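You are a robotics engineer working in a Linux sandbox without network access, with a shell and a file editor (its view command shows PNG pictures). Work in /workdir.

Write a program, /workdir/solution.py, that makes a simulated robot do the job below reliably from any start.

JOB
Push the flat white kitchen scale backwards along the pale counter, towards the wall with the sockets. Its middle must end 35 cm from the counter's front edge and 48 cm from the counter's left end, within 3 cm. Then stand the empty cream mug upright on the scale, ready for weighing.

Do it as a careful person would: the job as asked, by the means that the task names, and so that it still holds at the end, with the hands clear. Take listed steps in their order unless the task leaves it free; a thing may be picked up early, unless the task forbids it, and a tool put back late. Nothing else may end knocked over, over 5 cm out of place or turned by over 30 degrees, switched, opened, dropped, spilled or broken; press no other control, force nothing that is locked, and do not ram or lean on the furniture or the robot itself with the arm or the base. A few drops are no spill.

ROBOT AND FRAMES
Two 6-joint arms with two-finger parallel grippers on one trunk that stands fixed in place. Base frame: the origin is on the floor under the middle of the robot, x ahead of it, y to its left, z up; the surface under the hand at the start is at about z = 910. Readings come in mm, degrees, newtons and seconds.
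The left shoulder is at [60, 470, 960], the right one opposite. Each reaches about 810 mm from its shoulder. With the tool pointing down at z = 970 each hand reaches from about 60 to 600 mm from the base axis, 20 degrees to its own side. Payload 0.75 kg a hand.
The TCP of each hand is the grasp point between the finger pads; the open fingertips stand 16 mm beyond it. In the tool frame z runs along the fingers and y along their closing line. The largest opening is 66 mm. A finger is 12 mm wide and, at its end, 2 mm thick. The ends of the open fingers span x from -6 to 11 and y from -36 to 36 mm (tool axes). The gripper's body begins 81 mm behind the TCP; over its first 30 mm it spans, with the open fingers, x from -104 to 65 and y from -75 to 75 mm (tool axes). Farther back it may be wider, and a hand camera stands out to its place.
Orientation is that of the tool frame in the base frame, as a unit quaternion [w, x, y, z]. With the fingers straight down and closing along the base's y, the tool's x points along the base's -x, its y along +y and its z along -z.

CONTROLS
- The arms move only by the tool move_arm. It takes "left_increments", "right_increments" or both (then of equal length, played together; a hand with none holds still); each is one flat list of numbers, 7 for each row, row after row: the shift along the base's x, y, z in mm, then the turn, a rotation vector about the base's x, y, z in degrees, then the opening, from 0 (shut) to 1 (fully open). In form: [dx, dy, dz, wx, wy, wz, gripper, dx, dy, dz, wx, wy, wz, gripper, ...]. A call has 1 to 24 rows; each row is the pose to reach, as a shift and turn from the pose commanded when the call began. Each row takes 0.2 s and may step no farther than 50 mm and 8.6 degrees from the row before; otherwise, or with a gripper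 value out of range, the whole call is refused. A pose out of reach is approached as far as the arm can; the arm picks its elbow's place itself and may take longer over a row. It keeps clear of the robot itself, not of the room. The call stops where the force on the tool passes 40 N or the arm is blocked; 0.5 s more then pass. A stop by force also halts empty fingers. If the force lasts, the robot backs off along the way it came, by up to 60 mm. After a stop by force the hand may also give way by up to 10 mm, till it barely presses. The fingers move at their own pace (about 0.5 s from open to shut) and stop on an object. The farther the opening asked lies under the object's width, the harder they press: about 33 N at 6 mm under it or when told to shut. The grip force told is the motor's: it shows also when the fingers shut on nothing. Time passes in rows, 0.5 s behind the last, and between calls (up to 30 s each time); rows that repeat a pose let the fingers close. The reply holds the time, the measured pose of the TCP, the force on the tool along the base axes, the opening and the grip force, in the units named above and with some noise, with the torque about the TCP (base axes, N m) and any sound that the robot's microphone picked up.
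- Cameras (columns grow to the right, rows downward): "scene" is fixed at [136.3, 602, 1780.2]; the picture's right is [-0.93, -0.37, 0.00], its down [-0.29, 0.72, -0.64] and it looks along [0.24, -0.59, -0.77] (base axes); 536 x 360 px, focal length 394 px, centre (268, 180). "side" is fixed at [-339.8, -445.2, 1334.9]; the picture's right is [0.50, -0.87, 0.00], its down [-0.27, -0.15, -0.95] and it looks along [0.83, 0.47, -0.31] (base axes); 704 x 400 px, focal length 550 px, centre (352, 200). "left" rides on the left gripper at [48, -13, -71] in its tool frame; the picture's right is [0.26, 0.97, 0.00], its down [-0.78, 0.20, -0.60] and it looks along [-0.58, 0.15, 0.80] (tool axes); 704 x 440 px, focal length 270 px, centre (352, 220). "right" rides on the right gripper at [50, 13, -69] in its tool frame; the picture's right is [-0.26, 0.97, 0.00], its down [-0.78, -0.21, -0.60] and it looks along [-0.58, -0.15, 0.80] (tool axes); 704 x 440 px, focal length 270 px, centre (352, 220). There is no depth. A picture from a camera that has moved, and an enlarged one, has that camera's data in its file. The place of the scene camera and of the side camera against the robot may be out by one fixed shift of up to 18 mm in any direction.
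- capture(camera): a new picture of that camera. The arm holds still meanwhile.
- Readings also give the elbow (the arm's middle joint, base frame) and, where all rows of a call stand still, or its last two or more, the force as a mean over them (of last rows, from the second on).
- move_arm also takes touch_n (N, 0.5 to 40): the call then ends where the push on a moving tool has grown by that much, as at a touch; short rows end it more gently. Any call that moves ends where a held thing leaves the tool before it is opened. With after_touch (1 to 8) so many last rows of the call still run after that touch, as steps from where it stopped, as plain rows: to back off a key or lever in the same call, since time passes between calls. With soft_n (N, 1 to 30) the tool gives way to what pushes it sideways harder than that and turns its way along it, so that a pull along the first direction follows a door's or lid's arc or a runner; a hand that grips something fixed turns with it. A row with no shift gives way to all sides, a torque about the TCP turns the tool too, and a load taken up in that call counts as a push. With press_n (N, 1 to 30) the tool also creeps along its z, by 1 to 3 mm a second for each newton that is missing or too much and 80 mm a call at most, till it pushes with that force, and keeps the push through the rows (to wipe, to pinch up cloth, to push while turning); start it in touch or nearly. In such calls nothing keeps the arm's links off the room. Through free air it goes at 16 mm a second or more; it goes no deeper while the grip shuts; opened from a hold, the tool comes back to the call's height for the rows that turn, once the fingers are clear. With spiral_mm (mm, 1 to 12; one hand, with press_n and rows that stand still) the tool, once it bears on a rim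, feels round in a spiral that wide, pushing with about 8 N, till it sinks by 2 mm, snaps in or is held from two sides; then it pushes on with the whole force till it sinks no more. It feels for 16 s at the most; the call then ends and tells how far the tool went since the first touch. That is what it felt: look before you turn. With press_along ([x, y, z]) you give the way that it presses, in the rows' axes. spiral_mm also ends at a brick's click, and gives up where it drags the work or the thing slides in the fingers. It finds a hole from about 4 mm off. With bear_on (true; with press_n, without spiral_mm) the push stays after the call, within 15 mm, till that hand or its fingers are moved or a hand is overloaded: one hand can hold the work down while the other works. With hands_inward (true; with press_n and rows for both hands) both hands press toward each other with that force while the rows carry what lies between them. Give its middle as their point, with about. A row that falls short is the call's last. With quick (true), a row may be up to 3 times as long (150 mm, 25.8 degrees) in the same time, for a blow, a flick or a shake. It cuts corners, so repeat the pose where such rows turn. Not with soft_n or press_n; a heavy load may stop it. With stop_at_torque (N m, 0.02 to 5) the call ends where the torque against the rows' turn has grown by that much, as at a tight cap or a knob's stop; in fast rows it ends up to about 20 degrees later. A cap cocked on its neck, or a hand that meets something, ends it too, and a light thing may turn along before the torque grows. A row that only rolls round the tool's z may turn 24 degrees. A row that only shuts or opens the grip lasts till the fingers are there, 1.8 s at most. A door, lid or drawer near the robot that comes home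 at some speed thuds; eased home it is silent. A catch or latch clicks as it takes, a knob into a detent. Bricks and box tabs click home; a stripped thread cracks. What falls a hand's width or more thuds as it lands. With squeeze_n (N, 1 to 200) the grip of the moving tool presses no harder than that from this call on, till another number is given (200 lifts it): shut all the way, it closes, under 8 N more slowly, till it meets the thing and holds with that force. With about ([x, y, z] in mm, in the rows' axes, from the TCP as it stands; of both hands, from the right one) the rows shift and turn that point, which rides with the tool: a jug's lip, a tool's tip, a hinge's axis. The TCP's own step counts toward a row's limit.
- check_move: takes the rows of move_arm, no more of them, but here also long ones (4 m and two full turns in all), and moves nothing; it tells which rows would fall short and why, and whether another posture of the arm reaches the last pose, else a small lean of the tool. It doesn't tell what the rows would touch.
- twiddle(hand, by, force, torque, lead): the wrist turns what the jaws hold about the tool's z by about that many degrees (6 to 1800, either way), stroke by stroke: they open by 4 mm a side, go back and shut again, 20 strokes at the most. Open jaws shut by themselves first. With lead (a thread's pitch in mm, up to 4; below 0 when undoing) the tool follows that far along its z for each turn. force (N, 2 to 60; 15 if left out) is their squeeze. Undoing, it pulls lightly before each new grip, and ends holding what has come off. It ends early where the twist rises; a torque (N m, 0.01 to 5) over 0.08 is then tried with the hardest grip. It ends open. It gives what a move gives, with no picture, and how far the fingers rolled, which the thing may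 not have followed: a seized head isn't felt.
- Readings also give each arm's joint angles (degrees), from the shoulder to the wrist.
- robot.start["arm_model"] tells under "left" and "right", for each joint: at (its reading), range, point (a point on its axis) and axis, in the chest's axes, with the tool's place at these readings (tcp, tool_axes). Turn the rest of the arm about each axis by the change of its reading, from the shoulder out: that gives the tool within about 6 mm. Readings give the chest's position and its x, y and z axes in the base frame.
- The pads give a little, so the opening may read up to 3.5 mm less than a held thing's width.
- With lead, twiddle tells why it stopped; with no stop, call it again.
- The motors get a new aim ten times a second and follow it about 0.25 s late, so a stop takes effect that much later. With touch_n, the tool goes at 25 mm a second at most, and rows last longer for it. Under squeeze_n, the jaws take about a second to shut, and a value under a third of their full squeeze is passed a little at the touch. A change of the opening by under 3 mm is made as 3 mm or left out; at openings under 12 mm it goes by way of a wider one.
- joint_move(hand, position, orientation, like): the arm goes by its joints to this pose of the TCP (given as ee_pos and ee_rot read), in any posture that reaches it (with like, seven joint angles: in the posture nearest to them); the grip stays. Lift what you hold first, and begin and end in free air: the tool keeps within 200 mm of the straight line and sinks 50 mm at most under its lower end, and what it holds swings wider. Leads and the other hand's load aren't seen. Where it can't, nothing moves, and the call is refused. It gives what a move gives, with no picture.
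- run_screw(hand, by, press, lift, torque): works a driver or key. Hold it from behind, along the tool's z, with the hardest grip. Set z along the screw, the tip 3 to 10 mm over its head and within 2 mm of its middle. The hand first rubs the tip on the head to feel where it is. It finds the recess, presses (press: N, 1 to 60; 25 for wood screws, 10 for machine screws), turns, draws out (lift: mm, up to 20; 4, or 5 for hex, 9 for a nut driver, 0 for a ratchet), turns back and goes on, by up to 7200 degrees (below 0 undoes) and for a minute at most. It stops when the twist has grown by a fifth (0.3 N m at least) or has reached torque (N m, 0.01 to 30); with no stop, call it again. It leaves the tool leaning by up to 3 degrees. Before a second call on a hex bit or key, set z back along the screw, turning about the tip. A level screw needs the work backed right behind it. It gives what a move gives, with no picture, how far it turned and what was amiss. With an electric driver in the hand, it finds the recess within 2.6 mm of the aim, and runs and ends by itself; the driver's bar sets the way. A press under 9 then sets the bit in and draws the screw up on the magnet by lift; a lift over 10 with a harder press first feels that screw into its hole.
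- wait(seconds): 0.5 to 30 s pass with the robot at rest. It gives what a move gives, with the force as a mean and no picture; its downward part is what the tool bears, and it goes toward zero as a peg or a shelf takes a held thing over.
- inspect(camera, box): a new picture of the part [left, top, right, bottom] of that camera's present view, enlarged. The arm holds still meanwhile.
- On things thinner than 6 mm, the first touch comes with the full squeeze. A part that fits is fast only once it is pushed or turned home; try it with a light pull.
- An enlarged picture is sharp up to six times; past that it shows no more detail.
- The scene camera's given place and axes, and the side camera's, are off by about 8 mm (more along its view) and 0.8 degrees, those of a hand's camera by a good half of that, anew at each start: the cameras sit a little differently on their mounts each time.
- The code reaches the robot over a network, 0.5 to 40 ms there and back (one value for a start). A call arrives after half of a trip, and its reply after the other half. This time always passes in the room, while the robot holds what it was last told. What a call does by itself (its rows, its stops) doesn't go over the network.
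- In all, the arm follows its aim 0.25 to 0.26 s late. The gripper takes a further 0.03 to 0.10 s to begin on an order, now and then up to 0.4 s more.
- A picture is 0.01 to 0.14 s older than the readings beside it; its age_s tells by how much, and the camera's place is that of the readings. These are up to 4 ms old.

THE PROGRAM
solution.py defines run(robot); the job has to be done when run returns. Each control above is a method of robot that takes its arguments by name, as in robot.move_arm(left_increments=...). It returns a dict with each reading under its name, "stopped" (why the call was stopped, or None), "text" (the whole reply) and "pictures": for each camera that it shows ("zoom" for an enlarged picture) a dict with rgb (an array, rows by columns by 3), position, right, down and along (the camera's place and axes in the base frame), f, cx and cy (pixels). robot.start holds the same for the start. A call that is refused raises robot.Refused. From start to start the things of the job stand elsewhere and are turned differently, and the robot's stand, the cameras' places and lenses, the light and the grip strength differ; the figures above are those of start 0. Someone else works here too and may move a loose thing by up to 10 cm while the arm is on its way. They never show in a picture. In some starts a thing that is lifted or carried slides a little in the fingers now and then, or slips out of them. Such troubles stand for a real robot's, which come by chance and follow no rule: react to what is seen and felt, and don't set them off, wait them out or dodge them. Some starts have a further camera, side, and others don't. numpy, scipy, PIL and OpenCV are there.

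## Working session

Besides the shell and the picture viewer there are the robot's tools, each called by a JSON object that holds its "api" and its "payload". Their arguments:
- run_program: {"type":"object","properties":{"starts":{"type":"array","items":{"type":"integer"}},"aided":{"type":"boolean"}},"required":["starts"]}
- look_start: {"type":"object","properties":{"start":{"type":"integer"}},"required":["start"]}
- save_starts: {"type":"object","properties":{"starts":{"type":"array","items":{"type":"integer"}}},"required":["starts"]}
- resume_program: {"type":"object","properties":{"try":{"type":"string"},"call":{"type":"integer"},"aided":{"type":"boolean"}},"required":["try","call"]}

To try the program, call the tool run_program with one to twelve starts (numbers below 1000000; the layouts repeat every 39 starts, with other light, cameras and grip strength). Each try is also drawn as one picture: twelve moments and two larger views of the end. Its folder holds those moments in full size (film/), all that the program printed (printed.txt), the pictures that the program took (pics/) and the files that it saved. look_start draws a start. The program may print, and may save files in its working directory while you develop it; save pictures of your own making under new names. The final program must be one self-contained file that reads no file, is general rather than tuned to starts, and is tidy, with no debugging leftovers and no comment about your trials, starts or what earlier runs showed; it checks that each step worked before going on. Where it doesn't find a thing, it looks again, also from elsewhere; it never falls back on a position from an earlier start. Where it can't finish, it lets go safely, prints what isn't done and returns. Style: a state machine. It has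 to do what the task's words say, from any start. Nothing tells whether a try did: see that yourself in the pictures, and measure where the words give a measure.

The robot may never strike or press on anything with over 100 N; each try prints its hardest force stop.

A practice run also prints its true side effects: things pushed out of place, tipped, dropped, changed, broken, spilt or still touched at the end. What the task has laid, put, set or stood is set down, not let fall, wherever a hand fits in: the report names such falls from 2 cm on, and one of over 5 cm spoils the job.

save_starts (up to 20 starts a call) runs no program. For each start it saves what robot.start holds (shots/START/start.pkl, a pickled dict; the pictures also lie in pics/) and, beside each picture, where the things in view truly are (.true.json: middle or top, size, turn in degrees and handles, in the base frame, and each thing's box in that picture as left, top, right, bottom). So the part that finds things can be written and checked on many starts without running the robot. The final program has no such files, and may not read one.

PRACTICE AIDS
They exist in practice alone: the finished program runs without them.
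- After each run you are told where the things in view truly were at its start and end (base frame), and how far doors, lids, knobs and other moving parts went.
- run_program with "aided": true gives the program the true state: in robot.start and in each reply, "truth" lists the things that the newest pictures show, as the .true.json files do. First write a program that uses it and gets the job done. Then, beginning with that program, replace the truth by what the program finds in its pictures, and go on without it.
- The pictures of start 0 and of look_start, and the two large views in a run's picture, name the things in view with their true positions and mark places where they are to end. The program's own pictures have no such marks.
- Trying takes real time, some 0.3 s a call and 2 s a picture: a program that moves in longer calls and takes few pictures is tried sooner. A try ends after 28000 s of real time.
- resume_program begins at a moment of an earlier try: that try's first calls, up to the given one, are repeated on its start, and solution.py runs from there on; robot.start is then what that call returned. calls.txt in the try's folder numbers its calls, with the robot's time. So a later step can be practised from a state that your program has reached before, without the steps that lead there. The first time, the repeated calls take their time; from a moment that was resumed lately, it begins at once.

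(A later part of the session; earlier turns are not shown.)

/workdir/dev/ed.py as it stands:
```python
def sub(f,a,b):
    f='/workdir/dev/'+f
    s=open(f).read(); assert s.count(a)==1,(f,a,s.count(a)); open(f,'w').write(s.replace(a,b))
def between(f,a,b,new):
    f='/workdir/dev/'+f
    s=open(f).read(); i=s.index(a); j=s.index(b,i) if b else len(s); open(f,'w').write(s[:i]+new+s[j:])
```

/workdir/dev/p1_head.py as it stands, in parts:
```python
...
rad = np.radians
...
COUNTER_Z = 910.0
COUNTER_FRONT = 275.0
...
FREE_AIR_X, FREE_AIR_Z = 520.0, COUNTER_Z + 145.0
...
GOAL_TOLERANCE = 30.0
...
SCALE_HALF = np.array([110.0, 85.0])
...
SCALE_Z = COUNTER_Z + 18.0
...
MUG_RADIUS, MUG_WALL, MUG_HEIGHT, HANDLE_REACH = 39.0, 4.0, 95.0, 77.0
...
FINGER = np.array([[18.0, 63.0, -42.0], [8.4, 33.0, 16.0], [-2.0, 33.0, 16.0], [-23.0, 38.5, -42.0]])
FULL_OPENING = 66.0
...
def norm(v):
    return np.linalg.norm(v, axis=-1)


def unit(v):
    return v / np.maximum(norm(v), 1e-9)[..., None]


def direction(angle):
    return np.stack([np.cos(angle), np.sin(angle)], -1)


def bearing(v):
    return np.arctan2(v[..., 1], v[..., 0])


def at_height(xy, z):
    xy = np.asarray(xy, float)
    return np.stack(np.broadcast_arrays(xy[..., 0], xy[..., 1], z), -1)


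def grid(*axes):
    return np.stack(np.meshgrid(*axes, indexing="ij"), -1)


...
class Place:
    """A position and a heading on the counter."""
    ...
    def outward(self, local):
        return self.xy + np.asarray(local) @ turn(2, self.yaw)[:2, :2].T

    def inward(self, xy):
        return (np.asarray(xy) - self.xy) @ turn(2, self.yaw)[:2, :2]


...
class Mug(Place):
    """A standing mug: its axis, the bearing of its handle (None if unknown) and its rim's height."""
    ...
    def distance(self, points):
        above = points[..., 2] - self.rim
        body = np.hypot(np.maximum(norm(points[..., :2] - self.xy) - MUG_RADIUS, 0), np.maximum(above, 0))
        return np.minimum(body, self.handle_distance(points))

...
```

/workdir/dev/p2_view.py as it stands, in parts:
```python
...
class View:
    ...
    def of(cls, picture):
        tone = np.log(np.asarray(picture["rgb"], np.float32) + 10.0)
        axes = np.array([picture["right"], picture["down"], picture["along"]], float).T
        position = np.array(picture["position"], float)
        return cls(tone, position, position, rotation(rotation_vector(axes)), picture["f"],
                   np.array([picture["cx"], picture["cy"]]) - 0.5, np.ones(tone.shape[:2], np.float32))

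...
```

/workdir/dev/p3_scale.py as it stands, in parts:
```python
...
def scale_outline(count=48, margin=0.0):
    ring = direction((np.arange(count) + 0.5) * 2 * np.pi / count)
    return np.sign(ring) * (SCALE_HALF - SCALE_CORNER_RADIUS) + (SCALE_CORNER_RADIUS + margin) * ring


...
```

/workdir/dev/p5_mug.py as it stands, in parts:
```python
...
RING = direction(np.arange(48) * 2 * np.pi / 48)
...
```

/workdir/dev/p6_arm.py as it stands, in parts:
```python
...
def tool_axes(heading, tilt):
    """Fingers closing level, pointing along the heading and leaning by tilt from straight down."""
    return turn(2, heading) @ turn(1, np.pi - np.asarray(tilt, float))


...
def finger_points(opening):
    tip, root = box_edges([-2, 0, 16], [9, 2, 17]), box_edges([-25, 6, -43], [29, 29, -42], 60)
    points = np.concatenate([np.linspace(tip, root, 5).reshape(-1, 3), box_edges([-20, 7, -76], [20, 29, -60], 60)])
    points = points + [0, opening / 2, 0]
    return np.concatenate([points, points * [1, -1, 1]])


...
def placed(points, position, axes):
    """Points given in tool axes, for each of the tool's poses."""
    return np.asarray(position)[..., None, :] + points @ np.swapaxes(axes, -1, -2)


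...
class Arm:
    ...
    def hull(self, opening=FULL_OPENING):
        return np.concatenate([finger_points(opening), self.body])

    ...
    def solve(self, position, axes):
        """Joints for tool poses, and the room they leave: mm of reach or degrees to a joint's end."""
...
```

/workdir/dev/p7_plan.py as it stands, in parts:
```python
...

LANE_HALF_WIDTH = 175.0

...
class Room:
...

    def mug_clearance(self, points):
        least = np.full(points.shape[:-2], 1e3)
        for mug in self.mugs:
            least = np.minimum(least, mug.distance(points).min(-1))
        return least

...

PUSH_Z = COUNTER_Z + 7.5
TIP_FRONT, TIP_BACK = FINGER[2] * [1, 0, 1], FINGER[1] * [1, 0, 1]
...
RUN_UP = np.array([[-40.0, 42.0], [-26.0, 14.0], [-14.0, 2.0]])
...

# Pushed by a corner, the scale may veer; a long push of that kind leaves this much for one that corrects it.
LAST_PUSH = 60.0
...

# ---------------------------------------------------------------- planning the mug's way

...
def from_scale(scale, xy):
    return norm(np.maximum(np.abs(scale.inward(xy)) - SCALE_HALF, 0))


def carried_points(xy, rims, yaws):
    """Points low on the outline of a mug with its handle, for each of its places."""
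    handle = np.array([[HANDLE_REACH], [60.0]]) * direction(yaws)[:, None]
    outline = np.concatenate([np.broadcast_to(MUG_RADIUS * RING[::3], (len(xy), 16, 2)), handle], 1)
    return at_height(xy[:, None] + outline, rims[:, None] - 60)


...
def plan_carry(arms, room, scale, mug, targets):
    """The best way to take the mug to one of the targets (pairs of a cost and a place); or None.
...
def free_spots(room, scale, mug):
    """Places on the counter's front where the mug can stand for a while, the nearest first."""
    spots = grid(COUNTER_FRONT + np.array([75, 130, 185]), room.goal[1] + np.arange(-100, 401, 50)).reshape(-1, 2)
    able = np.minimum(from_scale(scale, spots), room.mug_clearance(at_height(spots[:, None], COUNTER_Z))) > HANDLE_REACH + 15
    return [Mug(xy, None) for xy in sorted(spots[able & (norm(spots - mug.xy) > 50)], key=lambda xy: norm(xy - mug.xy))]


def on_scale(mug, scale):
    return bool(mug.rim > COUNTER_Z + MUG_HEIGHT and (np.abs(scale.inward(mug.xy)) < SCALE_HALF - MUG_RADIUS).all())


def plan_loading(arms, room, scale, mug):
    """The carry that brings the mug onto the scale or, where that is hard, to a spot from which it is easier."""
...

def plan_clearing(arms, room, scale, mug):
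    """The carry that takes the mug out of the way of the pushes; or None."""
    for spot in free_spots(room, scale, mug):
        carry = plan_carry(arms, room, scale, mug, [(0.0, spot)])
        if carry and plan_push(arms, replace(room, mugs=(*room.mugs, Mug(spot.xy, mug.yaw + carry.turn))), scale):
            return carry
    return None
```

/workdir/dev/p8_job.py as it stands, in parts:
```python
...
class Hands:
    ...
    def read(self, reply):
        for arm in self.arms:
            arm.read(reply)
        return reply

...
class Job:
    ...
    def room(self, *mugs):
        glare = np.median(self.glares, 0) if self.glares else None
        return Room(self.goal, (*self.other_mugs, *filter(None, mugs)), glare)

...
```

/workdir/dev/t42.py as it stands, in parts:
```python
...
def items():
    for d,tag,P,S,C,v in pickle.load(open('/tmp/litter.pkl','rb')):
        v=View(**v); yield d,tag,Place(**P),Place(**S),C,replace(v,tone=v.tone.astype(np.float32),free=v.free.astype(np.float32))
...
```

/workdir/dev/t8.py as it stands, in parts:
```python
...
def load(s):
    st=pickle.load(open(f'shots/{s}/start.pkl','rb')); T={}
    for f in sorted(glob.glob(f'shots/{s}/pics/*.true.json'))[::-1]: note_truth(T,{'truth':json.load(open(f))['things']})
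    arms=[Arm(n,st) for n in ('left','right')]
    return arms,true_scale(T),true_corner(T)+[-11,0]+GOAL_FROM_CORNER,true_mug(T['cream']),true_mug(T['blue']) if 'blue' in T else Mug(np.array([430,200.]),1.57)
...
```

View /workdir/v/a.png

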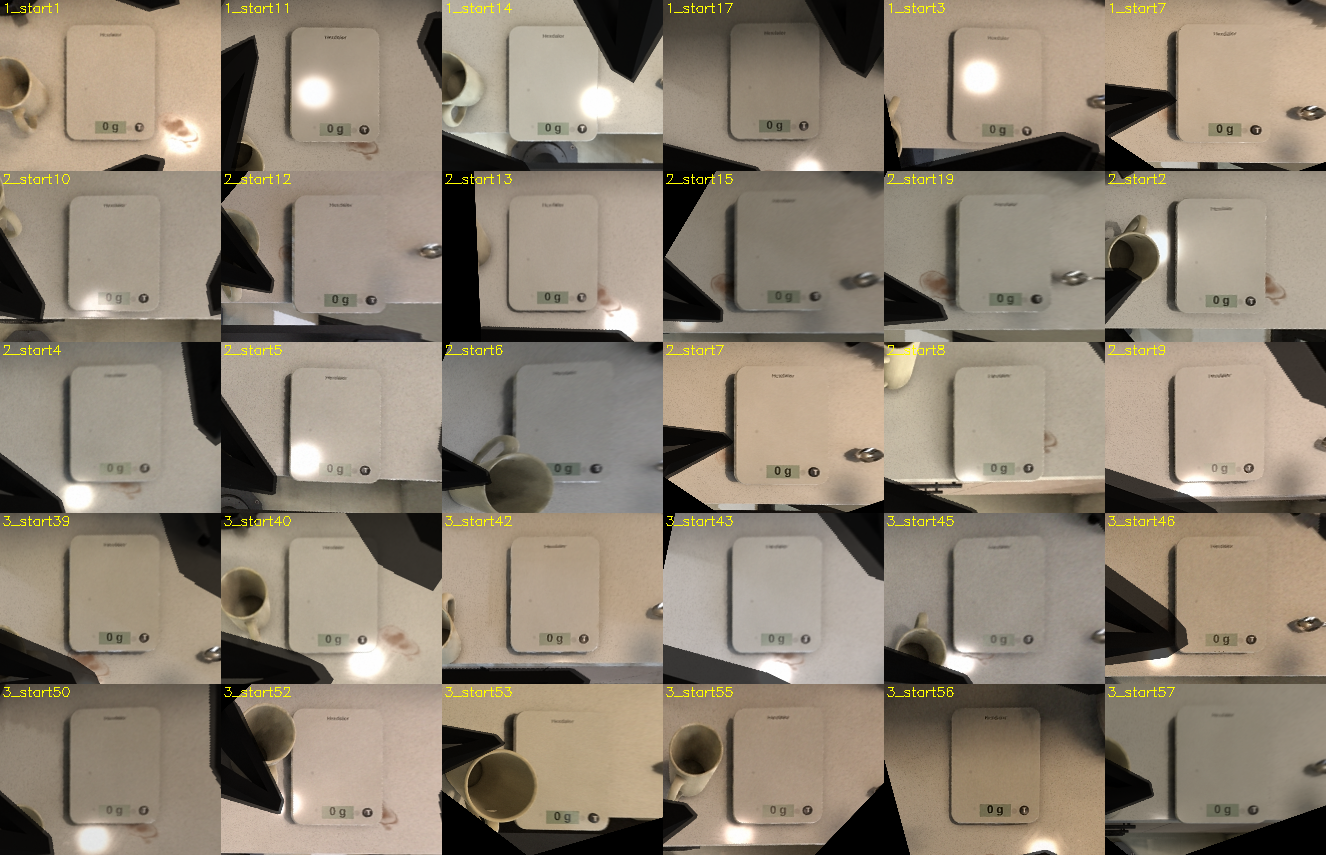

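```bash
cd /workdir && mkdir -p dev/bak013 && cp dev/p?_*.py dev/bak013/ && cat > /tmp/e2.py <<'EOF'
import sys; sys.path.insert(0,'dev')
from ed import *
between('p7_plan.py','LANE_HALF_WIDTH = 175.0','    def mug_clearance','''BACK_X, LANE_HALF_WIDTH, LANE_FLARE = FREE_AIR_X + 30, 175.0, 90.0


@dataclass
class Room:
    """What the hands have to keep clear of. The back of the counter, where the appliances stand,
    counts as taken but for a lane to the scale's goal. litter holds points of flat things near the scale."""
    goal: np.ndarray = None
    mugs: tuple = ()
    glare: np.ndarray = None
    litter: tuple = ()

    def clearance(self, points):
        """For each set of points, the least distance of them from the mugs and the back of the counter."""
        return np.minimum(self.back_clearance(points), self.mug_clearance(points))

    def back_clearance(self, points):
        ahead = BACK_X - points[..., 0]
        lane = -np.inf if self.goal is None else LANE_HALF_WIDTH - np.abs(points[..., 1] - self.goal[1])
        return np.maximum(np.maximum(ahead, lane), (ahead + lane + LANE_FLARE) / np.sqrt(2)).min(-1)

    def litter_clearance(self, points):
        low = points[points[..., 2] < COUNTER_Z + 17][:, None, :2]
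        return norm(low - np.reshape(self.litter, (-1, 2))).min(initial=1e3)

''')
between('p7_plan.py',"# Pushed by a corner",'''# ---------------------------------------------------------------- planning the mug's way''','''# The scale may veer; a long push leaves this much for one that corrects it.
LAST_PUSH = 70.0


@dataclass
class Hold(Place):
    """A way to set the open fingers against the scale so that it can't turn, in its axes:
    the middle between the tips and their heading, the way that the scale then goes, and what speaks against it."""
    way: float = 0.0
    cost: float = 0.0


def scale_holds():
    """The holds against the scale's front or sides, and astride its front corners."""
    holds = [Hold(Place(-SCALE_HALF * direction(way), way).outward([0.0, offset]), way, way, abs(way) / 2 + abs(offset) / 30)
             for way, offset in product(rad([0, 90, -90]), (0, -18, 18))]
    for side, heading in product((1, -1), rad(np.arange(24, 67, 6))):
        gap = FULL_OPENING * direction(heading)[::-1]
        holds.append(Hold((gap / 2 - SCALE_HALF) * [1, side], side * heading, side * bearing(SCALE_HALF - gap),
                          (heading / rad(24) - 45 / 24) ** 8))
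    return holds


@dataclass
class Push:
    arm: Arm
    hold: Hold
    tilt: float
    length: float
    on_top: bool = False
    cost: float = np.inf
    start: np.ndarray = None

    def pose(self, scale, along, height=0.0):
        """The tool's pose when it has gone so far from its first touch. It comes at a side squarely, at a corner aslant."""
        axes, along = tool_axes(scale.yaw + self.hold.yaw, self.tilt), np.asarray(along, float)[..., None]
        approach, way = direction(scale.yaw + np.array([rad(45) * round(self.hold.yaw / rad(45)), self.hold.way]))
        tips = scale.outward(self.hold.xy) + along * np.where(along < 0, approach, way)
        return at_height(tips - (axes @ TIP_FRONT)[:2], PUSH_Z + height - (axes @ (TIP_FRONT + TIP_BACK))[2] / 2), axes

    def poses(self, scale):
        """The poses of the whole push: the run-up, the stroke and the touch that finds the height."""
        stroke = grid(np.linspace(0, self.length, 2 + int(self.length / 25)), [0.0])[:, 0]
        positions, axes = self.pose(scale, *np.concatenate([RUN_UP, stroke]).T)
        return np.concatenate([positions, [self.touch_pose(scale)[0]]]), axes

    def touch_pose(self, scale):
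        """The fingertips on the counter before the scale or, where there is no room, on its bare top."""
        position, axes = self.pose(scale, -28.0)
        if self.on_top:
            return at_height(scale.outward([-54.0, 0.0]), SCALE_Z) - axes @ TIP_BACK, axes
        return at_height(position[:2], COUNTER_Z - (axes @ TIP_BACK)[2]), axes

    def litter_clearance(self, room, scale):
        return room.litter_clearance(placed(finger_points(FULL_OPENING), *self.poses(scale)))


def plan_leg(arms, room, scale, hold, length):
    """One straight push as it is best made, or None if it can't be."""
    shifts = np.linspace(0, length, 2 + int(length / 20))[:, None, None] * direction(scale.yaw + hold.way)
    swept = at_height(scale.outward(scale_outline(96)) + shifts, SCALE_Z)
    mugs, back = room.mug_clearance(swept), room.back_clearance(swept)
    if mugs.min() < min(10, mugs[0] - 1) or mugs.min() <= 0 or back.min() < min(0, back[0] - 1):
        return None
    best = None
    for arm, tilt in product(arms, rad(np.arange(0, 43, 6))):
        push = Push(arm, hold, tilt, length)
        tips = placed(FINGER[1] * [[1, 1, 1], [1, -1, 1]], *push.touch_pose(scale))
        push.on_top = tips[:, 0].max() < COUNTER_FRONT + 22 or room.litter_clearance(tips) < 25
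        positions, axes = push.poses(scale)
        joints, spare = arm.solve(positions, axes)
        push.cost = (tilt / rad(24) - 0.7) ** 2 + max(50 - spare.min(), 0) / 25 + max(25 - mugs.min(), 0) / 25
        if spare.min() > 10 and np.abs(joints[:, 5]).max() < rad(145) and (not best or push.cost < best.cost):
            clear, unlittered = room.clearance(placed(arm.hull(), positions, axes)).min(), push.litter_clearance(room, scale)
            push.cost += max(30 - clear, 0) / 10 + max(LITTER_GAP - unlittered, 0) ** 2 / 15
            if clear > 10 and (not best or push.cost < best.cost):
                best = push
    return best


def push_sequences(scale, goal):
    """Single pushes and pairs of them that end at the goal or near it, with the cost of each, the cheapest first."""
    holds, sequences = scale_holds(), []
    ways = direction(scale.yaw + np.array([hold.way for hold in holds]))
    for wanted in goal - scale.xy + np.concatenate([[[0, 0]], 10 * RING[::6], 18 * RING[3::6], 25 * RING[::4]]):
        for chosen in map(list, [*permutations(range(len(holds)), 1), *permutations(range(len(holds)), 2)]):
            if len(chosen) == 1 or abs(np.linalg.det(ways[chosen])) > 0.25:
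                lengths = np.linalg.lstsq(ways[chosen].T, wanted, rcond=None)[0]
                miss = norm(scale.xy + lengths @ ways[chosen] - goal)
                if lengths.min() > 8 and miss < min(norm(goal - scale.xy) - 5, GOAL_TOLERANCE - 3):
                    sequences.append((sum(1 + holds[k].cost for k in chosen) + (miss / 6) ** 2, [(holds[k], length) for k, length in zip(chosen, lengths)]))
    return sorted(sequences, key=lambda sequence: sequence[0])


def plan_push(arms, room, scale, most=np.inf):
    """The first of the pushes that bring the scale to its goal, with the cost of them all; None if that isn't under most."""
    best, too_long = None, {}
    for cost, legs in push_sequences(scale, room.goal):
        place, pushes = scale, []
        for hold, length in legs:
            end = Place(place.xy + length * direction(scale.yaw + hold.way), scale.yaw)
            key = id(hold), *(np.round(end.xy) if pushes else ())
            if cost >= most or length >= too_long.get(key, np.inf):
                break
            push = plan_leg(arms, room, place, hold, length)
            if push is None:
                too_long[key] = length
                break
            cost, place, pushes = cost + push.cost, end, pushes + [push]
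        if len(pushes) == len(legs) and cost < most:
            best, most = replace(pushes[0], cost=cost), cost
            if len(legs) == 1 and best.length > 2 * LAST_PUSH:
                best.length -= LAST_PUSH
    return best


''')
sub('p7_plan.py','PUSH_Z = COUNTER_Z + 7.5','PUSH_Z, LITTER_GAP = COUNTER_Z + 7.5, 16.0')
between('p7_plan.py','def plan_clearing(',None,'''def plan_placing(arms, room, scale, mug):
    """The next push or, if the mug is in the way of a much better one, the carry that takes it away; or None."""
    push = None if mug.rim > COUNTER_Z + MUG_HEIGHT else plan_push(arms, replace(room, mugs=(*room.mugs, mug)), scale)
    most = push.cost - 3 if push else np.inf
    unhindered = plan_push(arms, room, scale, most)
    if unhindered:
        for spot in free_spots(room, scale, mug):
            carry = plan_carry(arms, room, scale, mug, [(0.0, spot)])
            cleared = carry and replace(room, mugs=(*room.mugs, Mug(spot.xy, mug.yaw + carry.turn)))
            if carry and plan_push(arms, cleared, scale, min(most, unhindered.cost + 2)):
                return carry
    return push
''')
EOF
python3 /tmp/e2.py && cat > dev/t43.py <<'EOF'
exec(open('dev/t8.py').read().split("if __name__")[0])
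def true_clear(P,G):
    "distance of points from the true furnishing"
    x,y,z=P[...,0],P[...,1]-G[1],P[...,2]
    def cyl(cx,cy,r,z0,z1): return np.hypot(np.maximum(np.hypot(x-cx,y-cy)-r,0),np.maximum(np.maximum(z-z1,z0-z),0))
    def box(lo,hi): return norm(np.maximum(np.maximum(np.array(lo)-np.stack([x,y,z],-1),np.stack([x,y,z],-1)-hi),0))
    return dict(pot=np.minimum.reduce([cyl(683,-330,118,910,1130),box([540,-355,940],[570,-305,985]),box([643,-480,1060],[723,-180,1095])]).min(),
       kettle=np.minimum.reduce([cyl(670,318,90,910,1130),box([561,251,940],[600,285,956]),box([655,177,950],[685,260,1120])]).min(),
       spoon=box([358,-390,910],[382,-252,922]).min())
def spoon(G): return grid(np.arange(357,384,3.),G[1]+np.arange(-300,-250,3.)).reshape(-1,2)
def free_scale(S,G,mugs):
    P=at_height(S.outward(np.concatenate([scale_outline(96),np.linspace([-110,-85],[110,-85],20),np.linspace([-110,85],[110,85],20)])),915)
    return S.xy[0]>345 and S.xy[0]<650 and min(true_clear(P,G).values())>3 and Room(G,mugs).mug_clearance(P)>3
def free_mug(M,S,G,B):
    P=carried_points(M.xy[None],np.array([M.rim]),np.array([M.yaw]))[0]
    return M.xy[0]>295 and from_scale(S,M.xy)>42 and from_scale(S,P[:,:2]).min()>2 and B.distance(P).min()>3 and min(true_clear(P,G).values())>3
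def episode(arms,S,G,M,B,rnd,load=False,slip=False):
    out='';pushes=0; bad=''; t=time.time()
    for it in range(12):
        miss=norm(G-S.xy)
        if miss<=11+1.5*pushes or pushes>=9: break
        p=plan_placing(arms,Room(G,(B,),None,spoon(G)),S,M)
        if p is None: out+=' NONE'; break
        if isinstance(p,Carry): M=Mug(p.target.xy,M.yaw+p.turn); out+=' clear'; continue
        c=true_clear(placed(p.arm.hull(),*p.poses(S)),G)
        for k,v in c.items():
            if v<6: bad+=f' {k}{v:.0f}'
        h=np.degrees(p.hold.yaw); out+=f' {p.arm.name[0]}{h:.0f}t{np.degrees(p.tilt):.0f}L{p.length:.0f}'
        veer=rad(rnd.normal(-3.3,2.5)) if p.arm.name=='right' and 10<h<80 else rad(rnd.normal(0,1.5))
        flat=abs(h)<1 or abs(h)>80
        S=Place(S.xy+(p.length+rnd.normal(-1,4))*direction(S.yaw+p.hold.way+(rad(rnd.normal(1,2)) if flat else veer))+[0,3*flat],S.yaw+(rad(1) if flat else veer*p.length/82)); pushes+=1
    miss=norm(G-S.xy)
    if miss>22: bad+=f' MISS{G-S.xy}'
    if load:
        for it in range(4):
            c=plan_loading(arms,Room(G,(B,)),S,M)
            if not c: bad+=f' NOCARRY{M.xy-[0,G[1]]}{np.degrees(M.yaw):.0f}'; break
            out+=f' {c.pinch.arm.name[0].upper()}{np.degrees(c.pinch.tilt):.0f}'
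            xy,rims,hd=c.way(M,S); cc=true_clear(placed(c.pinch.arm.hull(),*c.pinch.pose(xy,rims,hd)),G)
            for k,v in cc.items():
                if v<6: bad+=f' m{k}{v:.0f}'
            if slip:
                k=rnd.integers(len(xy)//3,len(xy)); at=xy[k]+rnd.normal(0,12,2); on=(np.abs(S.inward(at))<SCALE_HALF-3).all()
                while not on and from_scale(S,at)<40: at=at+3*unit(at-S.xy)
                M=Mug(at,M.yaw+hd[k]-hd[0]+rnd.normal(0,.3),(SCALE_Z if on else COUNTER_Z)+MUG_HEIGHT); slip=False; out+=' slip'
                if on_scale(M,S): break
                continue
            if c.target.rim>1010: break
            M=Mug(c.target.xy,M.yaw+c.turn)
        else: bad+=' LOOP'
    return out+f' ={miss:.0f} {time.time()-t:.0f}s',bad
if __name__=='__main__':
    mode,N,seed=sys.argv[1],int(sys.argv[2]),int(sys.argv[3]); rnd=np.random.default_rng(seed); nb=n=0
    for s in range(20):
        arms,S0,G,M0,B=load(s)
        for i in range(N):
            S,M=S0,M0
            for _ in range(100):
                d=rnd.uniform(55,100)*direction(rnd.uniform(0,7))
                if mode=='scale':
                    S=Place(S0.xy+d,rad(rnd.normal(0,4)))
                    if free_scale(S,G,(M,B)): break
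                elif mode=='mug':
                    M=Mug(M0.xy+d,M0.yaw+rnd.normal(0,.2))
                    if free_mug(M,S,G,B): break
                else: break
            out,bad=episode(arms,S,G,M,B,rnd,mode!='scale',mode=='slip'); n+=1; nb+=bool(bad)
            print('BAD' if bad else 'ok ',s,f'G{G[1]:.0f} S{(S.xy-[0,G[1]]).round()}{np.degrees(S.yaw):.0f}',out,bad,flush=True)
    print('TOTAL',nb,n)
EOF
export OMP_NUM_THREADS=1 OPENBLAS_NUM_THREADS=1; (python3 dev/t43.py none 1 0 > /tmp/mc_none.txt 2>&1 &) ; timeout 500 python3 dev/t43.py scale 3 1 > /tmp/mc_s.txt 2>&1; cat /tmp/mc_none.txt; grep -v '^ok' /tmp/mc_s.txt
```

```text
ok  0 G-180 S[484. -73.]0  r42t18L90 r42t18L71 R33 =6 2s 
ok  1 G-130 S[443. 104.]0  clear l-66t24L137 r0t18L101 L6 R39 =4 43s 
ok  2 G-130 S[416.  70.]0  l-48t30L126 r0t18L110 L6 R39 =6 12s 
ok  3 G-130 S[398. -60.]0  r0t18L119 r36t18L121 R39 =8 3s 
ok  4 G-130 S[462. -10.]0  r0t18L147 r30t18L24 R45 =2 10s 
ok  5 G-130 S[370. -35.]0  r0t18L193 r30t18L70 R36 =6 3s 
ok  6 G-130 S[451. -71.]0  r0t18L46 r42t18L76 r36t18L63 R39 =5 4s 
ok  7 G-130 S[ 425. -100.]0  r0t18L19 r42t18L136 r48t18L69 R39 =6 4s 
ok  8 G-130 S[370.  51.]0  l-54t24L81 r0t18L170 r30t18L22 L12 R39 =4 12s 
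ok  9 G-180 S[408. -52.]0  r0t18L124 r36t18L103 R33 =10 3s 
ok  10 G-130 S[392.   6.]0  r0t18L165 clear r-24t30L75 R42 =5 62s 
ok  11 G-130 S[467.  23.]0  r0t18L137 l-66t42L37 R39 =7 6s 
ok  12 G-180 S[363. -90.]0  r30t18L209 r0t18L43 r30t18L31 R36 =3 4s 
ok  13 G-130 S[439.  63.]0  clear l-54t24L100 r0t18L108 L6 R39 =10 64s 
ok  14 G70 S[366. -41.]0  l0t18L169 r24t42L108 L48 =10 12s 
ok  15 G-180 S[ 422. -110.]0  r42t18L163 r48t18L74 R33 =2 2s 
ok  16 G-180 S[419. -59.]0  r24t18L146 r30t18L68 R33 =7 2s 
ok  17 G70 S[559. -23.]0  r30t42L72 L48 =7 9s 
ok  18 G-130 S[370. -68.]0  r0t18L132 r36t18L139 R39 =3 3s 
ok  19 G-180 S[ 417. -133.]0  r48t18L239 r36t18L21 R33 =1 3s 
TOTAL 0 20
BAD 5 G-130 S[430.  36.]9  NONE =200 44s  MISS[197.  -36.2]
BAD 14 G70 S[414.   2.]1  NONE =213 4s  MISS[213.3  -1.5]
BAD 17 G70 S[632. -37.]1  NONE =37 10s  MISS[-5.2 36.9]
TOTAL 3 60
```

```bash
cd /workdir; ls dev; wc -l dev/p*.py; cat dev/build.sh; cat dev/p7_plan.py
```

```text
bak013
base.py
build.sh
data.py
ed.py
exp1.py
exp2.py
exp3.py
exp4.py
harness.py
jump.py
lag.py
m1.py
m2.py
m3.py
p1_head.py
p2_view.py
p3_scale.py
p4_corner.py
p5_mug.py
p6_arm.py
p7_plan.py
p8_job.py
show.py
t1.py
t10.py
t11.py
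t12.py
t13.py
t14.py
t15.py
t16.py
t17.py
t18.py
t19.py
t2.py
t20.py
t21.py
t22.py
t23.py
t24.py
t25.py
t26.py
t27.py
t28.py
t29.py
t3.py
t30.py
t31.py
t32.py
t33.py
t34.py
t35.py
t36.py
t37.py
t38.py
t39.py
t4.py
t40.py
t41.py
t42.py
t43.py
t5.py
t6.py
t7.py
t8.py
t9.py
tile.py
tr.py
trace.py
  134 dev/p1_head.py
  138 dev/p2_view.py
  142 dev/p3_scale.py
   90 dev/p4_corner.py
  136 dev/p5_mug.py
  230 dev/p6_arm.py
  395 dev/p7_plan.py
  414 dev/p8_job.py
 1679 total
#!/bin/bash
cd /workdir
if [ "$1" = final ]; then cat dev/p[1-8]_*.py > solution.py; else cat dev/p[1-8]_*.py dev/harness.py dev/trace.py > solution.py; fi
python3 -c "import solution" && python3 -m pyflakes solution.py 2>/dev/null | head


# ---------------------------------------------------------------- planning

BACK_X, LANE_HALF_WIDTH, LANE_FLARE = FREE_AIR_X + 30, 175.0, 90.0


@dataclass
class Room:
    """What the hands have to keep clear of. The back of the counter, where the appliances stand,
    counts as taken but for a lane to the scale's goal. litter holds points of flat things near the scale."""
    goal: np.ndarray = None
    mugs: tuple = ()
    glare: np.ndarray = None
    litter: tuple = ()

    def clearance(self, points):
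        """For each set of points, the least distance of them from the mugs and the back of the counter."""
        return np.minimum(self.back_clearance(points), self.mug_clearance(points))

    def back_clearance(self, points):
        ahead = BACK_X - points[..., 0]
        lane = -np.inf if self.goal is None else LANE_HALF_WIDTH - np.abs(points[..., 1] - self.goal[1])
        return np.maximum(np.maximum(ahead, lane), (ahead + lane + LANE_FLARE) / np.sqrt(2)).min(-1)

    def litter_clearance(self, points):
        low = points[points[..., 2] < COUNTER_Z + 17][:, None, :2]
        return norm(low - np.reshape(self.litter, (-1, 2))).min(initial=1e3)

    def mug_clearance(self, points):
        least = np.full(points.shape[:-2], 1e3)
        for mug in self.mugs:
            least = np.minimum(least, mug.distance(points).min(-1))
        return least

    def hides(self, eyes, points):
        """For each eye and each point, whether a mug stands between them or the lamp's glare lies on the point."""
        hidden = np.zeros((len(eyes), len(points)), bool)
        if self.glare is not None:
            hidden |= norm(unit(points - eyes[:, None]) - unit(self.glare - eyes)[:, None]) < rad(10)
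        for mug in self.mugs:
            rays = eyes[:, None] - points
            level = rays[..., :2] * np.clip((mug.rim - points[:, 2]) / rays[..., 2], 0, 1)[..., None]
            nearest = np.clip(((mug.xy - points[:, :2]) * level).sum(-1) / (norm(level) ** 2 + 1e-6), 0, 1)
            hidden |= (norm(points[:, :2] + nearest[..., None] * level - mug.xy) < MUG_RADIUS + 6) & (points[:, 2] < mug.rim - 35)
        return hidden


def in_free_air(hull):
    return (hull[..., 2].min(-1) >= FREE_AIR_Z - 1) & (hull[..., 0].max(-1) <= FREE_AIR_X + 1)


def way_out(arm, room, position, axes):
    """Where the best straight way from a pose into the free air ends; the hand isn't turned on it."""
    hull = placed(arm.hull(), position, axes)
    if in_free_air(hull):
        return position
    angles = grid(bearing(arm.shoulder - position) + rad(span(75, 15)), rad(np.arange(20, 91, 10))).reshape(-1, 2)
    ways = at_height(direction(angles[:, 0]) * np.cos(angles[:, 1:]), np.sin(angles[:, 1]))
    lengths = np.maximum((FREE_AIR_Z - hull[:, 2].min()) / ways[:, 2], (hull[:, 0].max() - FREE_AIR_X) / np.maximum(-ways[:, 0], 0.01))
    shifts = (lengths[:, None] * np.linspace(0, 1, 13)[1:])[..., None] * ways[:, None]
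    spare = arm.solve(position + shifts, axes)[1].min(1)
    clear = np.minimum(room.clearance(hull + shifts[:, :, None]), 30)
    return position + shifts[np.argmax(clear.min(1) + clear.mean(1) + 3 * np.minimum(spare, 8) - lengths / 30), -1]


def choose_lookout(arm, room, poses, needed, wanted, tried, cost):
    """The best of these poses for a picture that shows the needed points, and many of the wanted ones; or None.

    cost(eyes, axes) tells what else speaks against a pose; places near the eyes tried before are shunned."""
    positions, axes = poses
    if not len(positions):
        return None
    eyes = positions + axes @ arm.camera.position
    margins = np.minimum(arm.margins(positions, axes, needed), 7) * ~room.hides(eyes, needed)
    seen = (arm.margins(positions, axes, wanted) > 3) & ~room.hides(eyes, wanted)
    costs = (cost(eyes, axes) + (7 - margins.min(1)) / 3 + (7 - margins.mean(1)) - 2 * seen.mean(1)
             + 0.15 * np.abs(arm.solve(positions, axes)[0] - arm.joints).sum(1))
    for eye in tried:
        costs += 3 * (norm(eyes - eye) < 0.25 * (eye[2] - COUNTER_Z))
    for k in np.argsort(costs)[:3000]:
        hull = placed(arm.hull(), positions[k], axes[k])
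        if room.clearance(hull) > 20 and hull[:, 2].min() > SCALE_Z + 40:
            return positions[k], axes[k]
    return None


def scale_marks(scale):
    corners = grid([-98.0, -74.0], [-66.0, 32.0]).reshape(-1, 2)
    return at_height(scale.outward(np.concatenate([corners, [DISPLAY, LOGO + [0, 21], LOGO - [0, 21]]])), SCALE_Z)


def survey_pose(arm, room, scale, corner, tried):
    """A pose high up, about midway between the scale and the counter's corner, that shows them both."""
    needed = np.concatenate([scale_marks(scale), at_height(corner + [[0, 0], [80, 0], [0, -120]], COUNTER_Z)])
    wanted = at_height(corner + [[0, -200], [0, -280], [0, -360], [0, -440], [130, 0], [180, 0], [0, 70], [80, 70]], COUNTER_Z)
    middle = (scale.xy[1] + corner[1]) / 2
    poses = arm.lookouts(np.concatenate([needed, wanted]).mean(0), [COUNTER_FRONT + 25, middle - 200, 1200],
                         [COUNTER_FRONT + 140, middle + 200, 1460])
    return choose_lookout(arm, room, poses, needed, wanted, tried,
                          lambda eyes, _: np.abs(eyes[:, 1] - middle) / 200 + np.maximum(1330 - eyes[:, 2], 0) / 100)


def overhead_pose(arm, room, needed, wanted, tried):
    """A pose for a steep look down at some points."""
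    middle = needed.mean(0)
    poses = arm.lookouts(middle, middle + [-300, -200, 180], middle + [120, 350, 380])
    return choose_lookout(arm, room, poses, needed, wanted, tried, lambda eyes, _: norm(eyes[:, :2] - middle[:2]) / 120)


def close_pose(arm, room, position, axes, needed, heights, tried):
    """A pose much like the given one, some way over it, from which the needed points are in sight."""
    def cost(eyes, others):
        shift = eyes - others @ arm.camera.position - position
        return norm(shift[:, :2]) / 90 + shift[:, 2] / 120 + norm(rotation_vector(others @ axes.T)) / rad(16)

    return choose_lookout(arm, room, arm.poses_over(position, axes, *heights), needed, needed, tried, cost)


# ---------------------------------------------------------------- planning the pushes

PUSH_Z, LITTER_GAP = COUNTER_Z + 7.5, 16.0
TIP_FRONT, TIP_BACK = FINGER[2] * [1, 0, 1], FINGER[1] * [1, 0, 1]

# The fingers' way down to the scale, and away from it: mm ahead of the first touch, mm over the pushing height.
RUN_UP = np.array([[-40.0, 42.0], [-26.0, 14.0], [-14.0, 2.0]])
RUN_OUT = np.array([[-10.0, 22.0], [-30.0, 48.0]])

# The scale may veer; a long push leaves this much for one that corrects it.
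LAST_PUSH = 70.0


@dataclass
class Hold(Place):
    """A way to set the open fingers against the scale so that it can't turn, in its axes:
    the middle between the tips and their heading, the way that the scale then goes, and what speaks against it."""
    way: float = 0.0
    cost: float = 0.0


def scale_holds():
    """The holds against the scale's front or sides, and astride its front corners."""
    holds = [Hold(Place(-SCALE_HALF * direction(way), way).outward([0.0, offset]), way, way, abs(way) / 2 + abs(offset) / 30)
             for way, offset in product(rad([0, 90, -90]), (0, -18, 18))]
    for side, heading in product((1, -1), rad(np.arange(24, 67, 6))):
        gap = FULL_OPENING * direction(heading)[::-1]
        holds.append(Hold((gap / 2 - SCALE_HALF) * [1, side], side * heading, side * bearing(SCALE_HALF - gap),
                          (heading / rad(24) - 45 / 24) ** 8))
    return holds


@dataclass
class Push:
    arm: Arm
    hold: Hold
    tilt: float
    length: float
    on_top: bool = False
    cost: float = np.inf
    start: np.ndarray = None

    def pose(self, scale, along, height=0.0):
        """The tool's pose when it has gone so far from its first touch. It comes at a side squarely, at a corner aslant."""
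        axes, along = tool_axes(scale.yaw + self.hold.yaw, self.tilt), np.asarray(along, float)[..., None]
        approach, way = direction(scale.yaw + np.array([rad(45) * round(self.hold.yaw / rad(45)), self.hold.way]))
        tips = scale.outward(self.hold.xy) + along * np.where(along < 0, approach, way)
        return at_height(tips - (axes @ TIP_FRONT)[:2], PUSH_Z + height - (axes @ (TIP_FRONT + TIP_BACK))[2] / 2), axes

    def poses(self, scale):
        """The poses of the whole push: the run-up, the stroke and the touch that finds the height."""
        stroke = grid(np.linspace(0, self.length, 2 + int(self.length / 25)), [0.0])[:, 0]
        positions, axes = self.pose(scale, *np.concatenate([RUN_UP, stroke]).T)
        return np.concatenate([positions, [self.touch_pose(scale)[0]]]), axes

    def touch_pose(self, scale):
        """The fingertips on the counter before the scale or, where there is no room, on its bare top."""
        position, axes = self.pose(scale, -28.0)
        if self.on_top:
            return at_height(scale.outward([-54.0, 0.0]), SCALE_Z) - axes @ TIP_BACK, axes
        return at_height(position[:2], COUNTER_Z - (axes @ TIP_BACK)[2]), axes

    def litter_clearance(self, room, scale):
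        return room.litter_clearance(placed(finger_points(FULL_OPENING), *self.poses(scale)))


def plan_leg(arms, room, scale, hold, length):
    """One straight push as it is best made, or None if it can't be."""
    shifts = np.linspace(0, length, 2 + int(length / 20))[:, None, None] * direction(scale.yaw + hold.way)
    swept = at_height(scale.outward(scale_outline(96)) + shifts, SCALE_Z)
    mugs, back = room.mug_clearance(swept), room.back_clearance(swept)
    if mugs.min() < min(10, mugs[0] - 1) or mugs.min() <= 0 or back.min() < min(0, back[0] - 1):
        return None
    best = None
    for arm, tilt in product(arms, rad(np.arange(0, 43, 6))):
        push = Push(arm, hold, tilt, length)
        tips = placed(FINGER[1] * [[1, 1, 1], [1, -1, 1]], *push.touch_pose(scale))
        push.on_top = tips[:, 0].max() < COUNTER_FRONT + 22 or room.litter_clearance(tips) < 25
        positions, axes = push.poses(scale)
        joints, spare = arm.solve(positions, axes)
        push.cost = (tilt / rad(24) - 0.7) ** 2 + max(50 - spare.min(), 0) / 25 + max(25 - mugs.min(), 0) / 25
        if spare.min() > 10 and np.abs(joints[:, 5]).max() < rad(145) and (not best or push.cost < best.cost):
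            clear, unlittered = room.clearance(placed(arm.hull(), positions, axes)).min(), push.litter_clearance(room, scale)
            push.cost += max(30 - clear, 0) / 10 + max(LITTER_GAP - unlittered, 0) ** 2 / 15
            if clear > 10 and (not best or push.cost < best.cost):
                best = push
    return best


def push_sequences(scale, goal):
    """Single pushes and pairs of them that end at the goal or near it, with the cost of each, the cheapest first."""
    holds, sequences = scale_holds(), []
    ways = direction(scale.yaw + np.array([hold.way for hold in holds]))
    for wanted in goal - scale.xy + np.concatenate([[[0, 0]], 10 * RING[::6], 18 * RING[3::6], 25 * RING[::4]]):
        for chosen in map(list, [*permutations(range(len(holds)), 1), *permutations(range(len(holds)), 2)]):
            if len(chosen) == 1 or abs(np.linalg.det(ways[chosen])) > 0.25:
                lengths = np.linalg.lstsq(ways[chosen].T, wanted, rcond=None)[0]
                miss = norm(scale.xy + lengths @ ways[chosen] - goal)
                if lengths.min() > 8 and miss < min(norm(goal - scale.xy) - 5, GOAL_TOLERANCE - 3):
                    sequences.append((sum(1 + holds[k].cost for k in chosen) + (miss / 6) ** 2, [(holds[k], length) for k, length in zip(chosen, lengths)]))
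    return sorted(sequences, key=lambda sequence: sequence[0])


def plan_push(arms, room, scale, most=np.inf):
    """The first of the pushes that bring the scale to its goal, with the cost of them all; None if that isn't under most."""
    best, too_long = None, {}
    for cost, legs in push_sequences(scale, room.goal):
        place, pushes = scale, []
        for hold, length in legs:
            end = Place(place.xy + length * direction(scale.yaw + hold.way), scale.yaw)
            key = id(hold), *(np.round(end.xy) if pushes else ())
            if cost >= most or length >= too_long.get(key, np.inf):
                break
            push = plan_leg(arms, room, place, hold, length)
            if push is None:
                too_long[key] = length
                break
            cost, place, pushes = cost + push.cost, end, pushes + [push]
        if len(pushes) == len(legs) and cost < most:
            best, most = replace(pushes[0], cost=cost), cost
            if len(legs) == 1 and best.length > 2 * LAST_PUSH:
                best.length -= LAST_PUSH
    return best


# ---------------------------------------------------------------- planning the mug's way

CARRY_GAP = 17.0


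@dataclass
class Pinch:
    """A grip on a mug's wall, one finger inside: on the hand's left (side 1) or right, the hand leaning along the wall."""
    arm: Arm
    side: int
    tilt: float

    def pose(self, xy, rim, heading):
        axes = tool_axes(heading, self.tilt)
        wall = (MUG_RADIUS - MUG_WALL / 2) * direction(heading + self.side * np.pi / 2)
        depth = np.interp(self.tilt, rad([20, 45]), [15.0, 9.0])
        return at_height(xy + wall + 7 * np.tan(self.tilt) * direction(heading), rim - depth) - axes @ [3, 0, 2], axes

    def held(self):
        """The mug where it should hang in the hand as that stands now."""
        middle = self.arm.position - self.pose(np.zeros(2), 0.0, bearing(self.arm.axes[:, 1]) - np.pi / 2)[0]
        return Mug(middle[:2], None, middle[2])

    def clear_of(self, position, axes):
        """The pose with the fingers just drawn out of the mug, from that of the grip."""
        back = 10 * np.tan(self.tilt) * direction(bearing(axes[..., 1]) - np.pi / 2)
        return position + at_height(-back, 42.0), axes


@dataclass
class Carry:
    pinch: Pinch
    heading: float
    turn: float
    via: np.ndarray
    target: Mug
    cost: float

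    def way(self, mug, scale):
        """Middles, rim heights and headings from over the mug's place to over its target, low over what lies below."""
        stops = np.array([mug.xy, self.via, self.target.xy])
        marks = np.concatenate([[0], np.cumsum(norm(np.diff(stops, axis=0)) + 1e-6)])
        along = np.linspace(0, marks[-1], 2 + int(max(marks[-1] / 18, abs(self.turn) / rad(5))))
        xy = np.stack([np.interp(along, marks, column) for column in stops.T], -1)
        below = np.interp(from_scale(scale, xy) - MUG_RADIUS, [20, 65], [SCALE_Z, COUNTER_Z])
        return xy, below + CARRY_GAP + MUG_HEIGHT, self.heading + self.turn * along / marks[-1]


def from_scale(scale, xy):
    return norm(np.maximum(np.abs(scale.inward(xy)) - SCALE_HALF, 0))


def carried_points(xy, rims, yaws):
    """Points low on the outline of a mug with its handle, for each of its places."""
    handle = np.array([[HANDLE_REACH], [60.0]]) * direction(yaws)[:, None]
    outline = np.concatenate([np.broadcast_to(MUG_RADIUS * RING[::3], (len(xy), 16, 2)), handle], 1)
    return at_height(xy[:, None] + outline, rims[:, None] - 60)


def pinch_costs(pinch, room, mug, headings, least_spare):
    """What speaks against each heading for a pinch on a mug that stands in a place.

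    An arm near its full stretch is hard to steer, and its friction then reads as a large force."""
    arm, costs = pinch.arm, np.full(len(headings), np.inf)
    positions, axes = pinch.pose(mug.xy, mug.rim, headings)
    joints, spare = arm.solve(positions, axes)
    for higher in ((positions + CARRY_GAP * UP, axes), pinch.clear_of(positions, axes)):
        spare = np.minimum(spare, arm.solve(*higher)[1])
    able = (spare > least_spare) & (np.abs(joints[:, 5]) < rad(140)) & (np.abs(joints[:, 3]) < rad(100))
    if mug.yaw is not None:
        able &= np.abs(wrap(headings + pinch.side * np.pi / 2 - mug.yaw)) > rad(45)
    hull = placed(arm.hull(), positions[able], axes[able])
    clear = room.clearance(hull)
    if mug.yaw is not None:
        clear = np.minimum(clear, mug.handle_distance(hull).min(-1) + 4)
    costs[able] = np.where(clear > 10, np.maximum(28 - clear, 0) / 12 + (np.maximum(36 - spare[able], 0) / 13) ** 2, np.inf)
    return costs


def plan_carry(arms, room, scale, mug, targets):
    """The best way to take the mug to one of the targets (pairs of a cost and a place); or None.

    The room must not hold this mug itself."""
    headings, options = rad(np.arange(-180, 180, 6.0)), []
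    for arm, side, tilt in product(arms, (1, -1), rad(np.arange(6, 49, 3))):
        pinch = Pinch(arm, side, tilt)
        picks = pinch_costs(pinch, room, mug, headings, 20) + (tilt / rad(26)) ** 3
        if np.isfinite(picks).any():
            for cost, target in targets:
                turns = wrap(headings - headings[:, None])
                costs = cost + picks[:, None] + pinch_costs(pinch, room, target, headings, 6) + np.abs(turns) / rad(150)
                for i in np.argsort(costs.min(1))[:6]:
                    j = np.argmin(costs[i])
                    options.append(Carry(pinch, headings[i], turns[i, j], mug.xy, target, costs[i, j]))
    for carry in sorted((c for c in options if c.cost < np.inf), key=lambda c: c.cost)[:150]:
        end, arm = carry.target.xy, carry.pinch.arm
        for via in ((mug.xy + end) / 2, np.array([min(mug.xy[0], 450), end[1] + 50]), np.array([330.0, (mug.xy[1] + end[1]) / 2])):
            carry.via = via
            xy, rims, heading = carry.way(mug, scale)
            positions, axes = carry.pinch.pose(xy, rims, heading)
            joints, spare = arm.solve(positions, axes)
            load = room.clearance(carried_points(xy, rims, mug.yaw + heading - carry.heading))
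            if (spare.min() > 4 and np.abs(np.diff(joints, axis=0)).max() < rad(20) and load.min() > min(15, load[0] - 1)
                    and room.clearance(placed(arm.hull(MUG_WALL), positions, axes)).min() > 10):
                return carry
    return None


def scale_targets(scale, arms):
    """Places for the mug on the scale: its middle, or a little toward the nearer shoulder."""
    toward = unit(min((arm.shoulder[:2] - scale.xy for arm in arms), key=norm))
    return [((offset / 15) ** 2, Mug(scale.xy + offset * toward, None, SCALE_Z + MUG_HEIGHT)) for offset in (0, 12, 24)]


def free_spots(room, scale, mug):
    """Places on the counter's front where the mug can stand for a while, the nearest first."""
    spots = grid(COUNTER_FRONT + np.array([75, 130, 185]), room.goal[1] + np.arange(-100, 401, 50)).reshape(-1, 2)
    able = np.minimum(from_scale(scale, spots), room.mug_clearance(at_height(spots[:, None], COUNTER_Z))) > HANDLE_REACH + 15
    return [Mug(xy, None) for xy in sorted(spots[able & (norm(spots - mug.xy) > 50)], key=lambda xy: norm(xy - mug.xy))]


def on_scale(mug, scale):
    return bool(mug.rim > COUNTER_Z + MUG_HEIGHT and (np.abs(scale.inward(mug.xy)) < SCALE_HALF - MUG_RADIUS).all())


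def plan_loading(arms, room, scale, mug):
    """The carry that brings the mug onto the scale or, where that is hard, to a spot from which it is easier."""
    targets = scale_targets(scale, arms)
    best = plan_carry(arms, room, scale, mug, targets)
    least = best.cost if best else np.inf
    if not best or best.pinch.tilt > rad(43):
        for spot in free_spots(room, scale, mug)[:14]:
            first = plan_carry(arms, room, scale, mug, [(0.0, spot)])
            then = first and plan_carry(arms, room, scale, Mug(spot.xy, mug.yaw + first.turn), targets)
            if then and first.cost + then.cost + 1.5 < least:
                best, least = first, first.cost + then.cost + 1.5
    return best


def plan_placing(arms, room, scale, mug):
    """The next push or, if the mug is in the way of a much better one, the carry that takes it away; or None."""
    push = None if mug.rim > COUNTER_Z + MUG_HEIGHT else plan_push(arms, replace(room, mugs=(*room.mugs, mug)), scale)
    most = push.cost - 3 if push else np.inf
    unhindered = plan_push(arms, room, scale, most)
    if unhindered:
        for spot in free_spots(room, scale, mug):
            carry = plan_carry(arms, room, scale, mug, [(0.0, spot)])
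            cleared = carry and replace(room, mugs=(*room.mugs, Mug(spot.xy, mug.yaw + carry.turn)))
            if carry and plan_push(arms, cleared, scale, min(most, unhindered.cost + 2)):
                return carry
    return push
```

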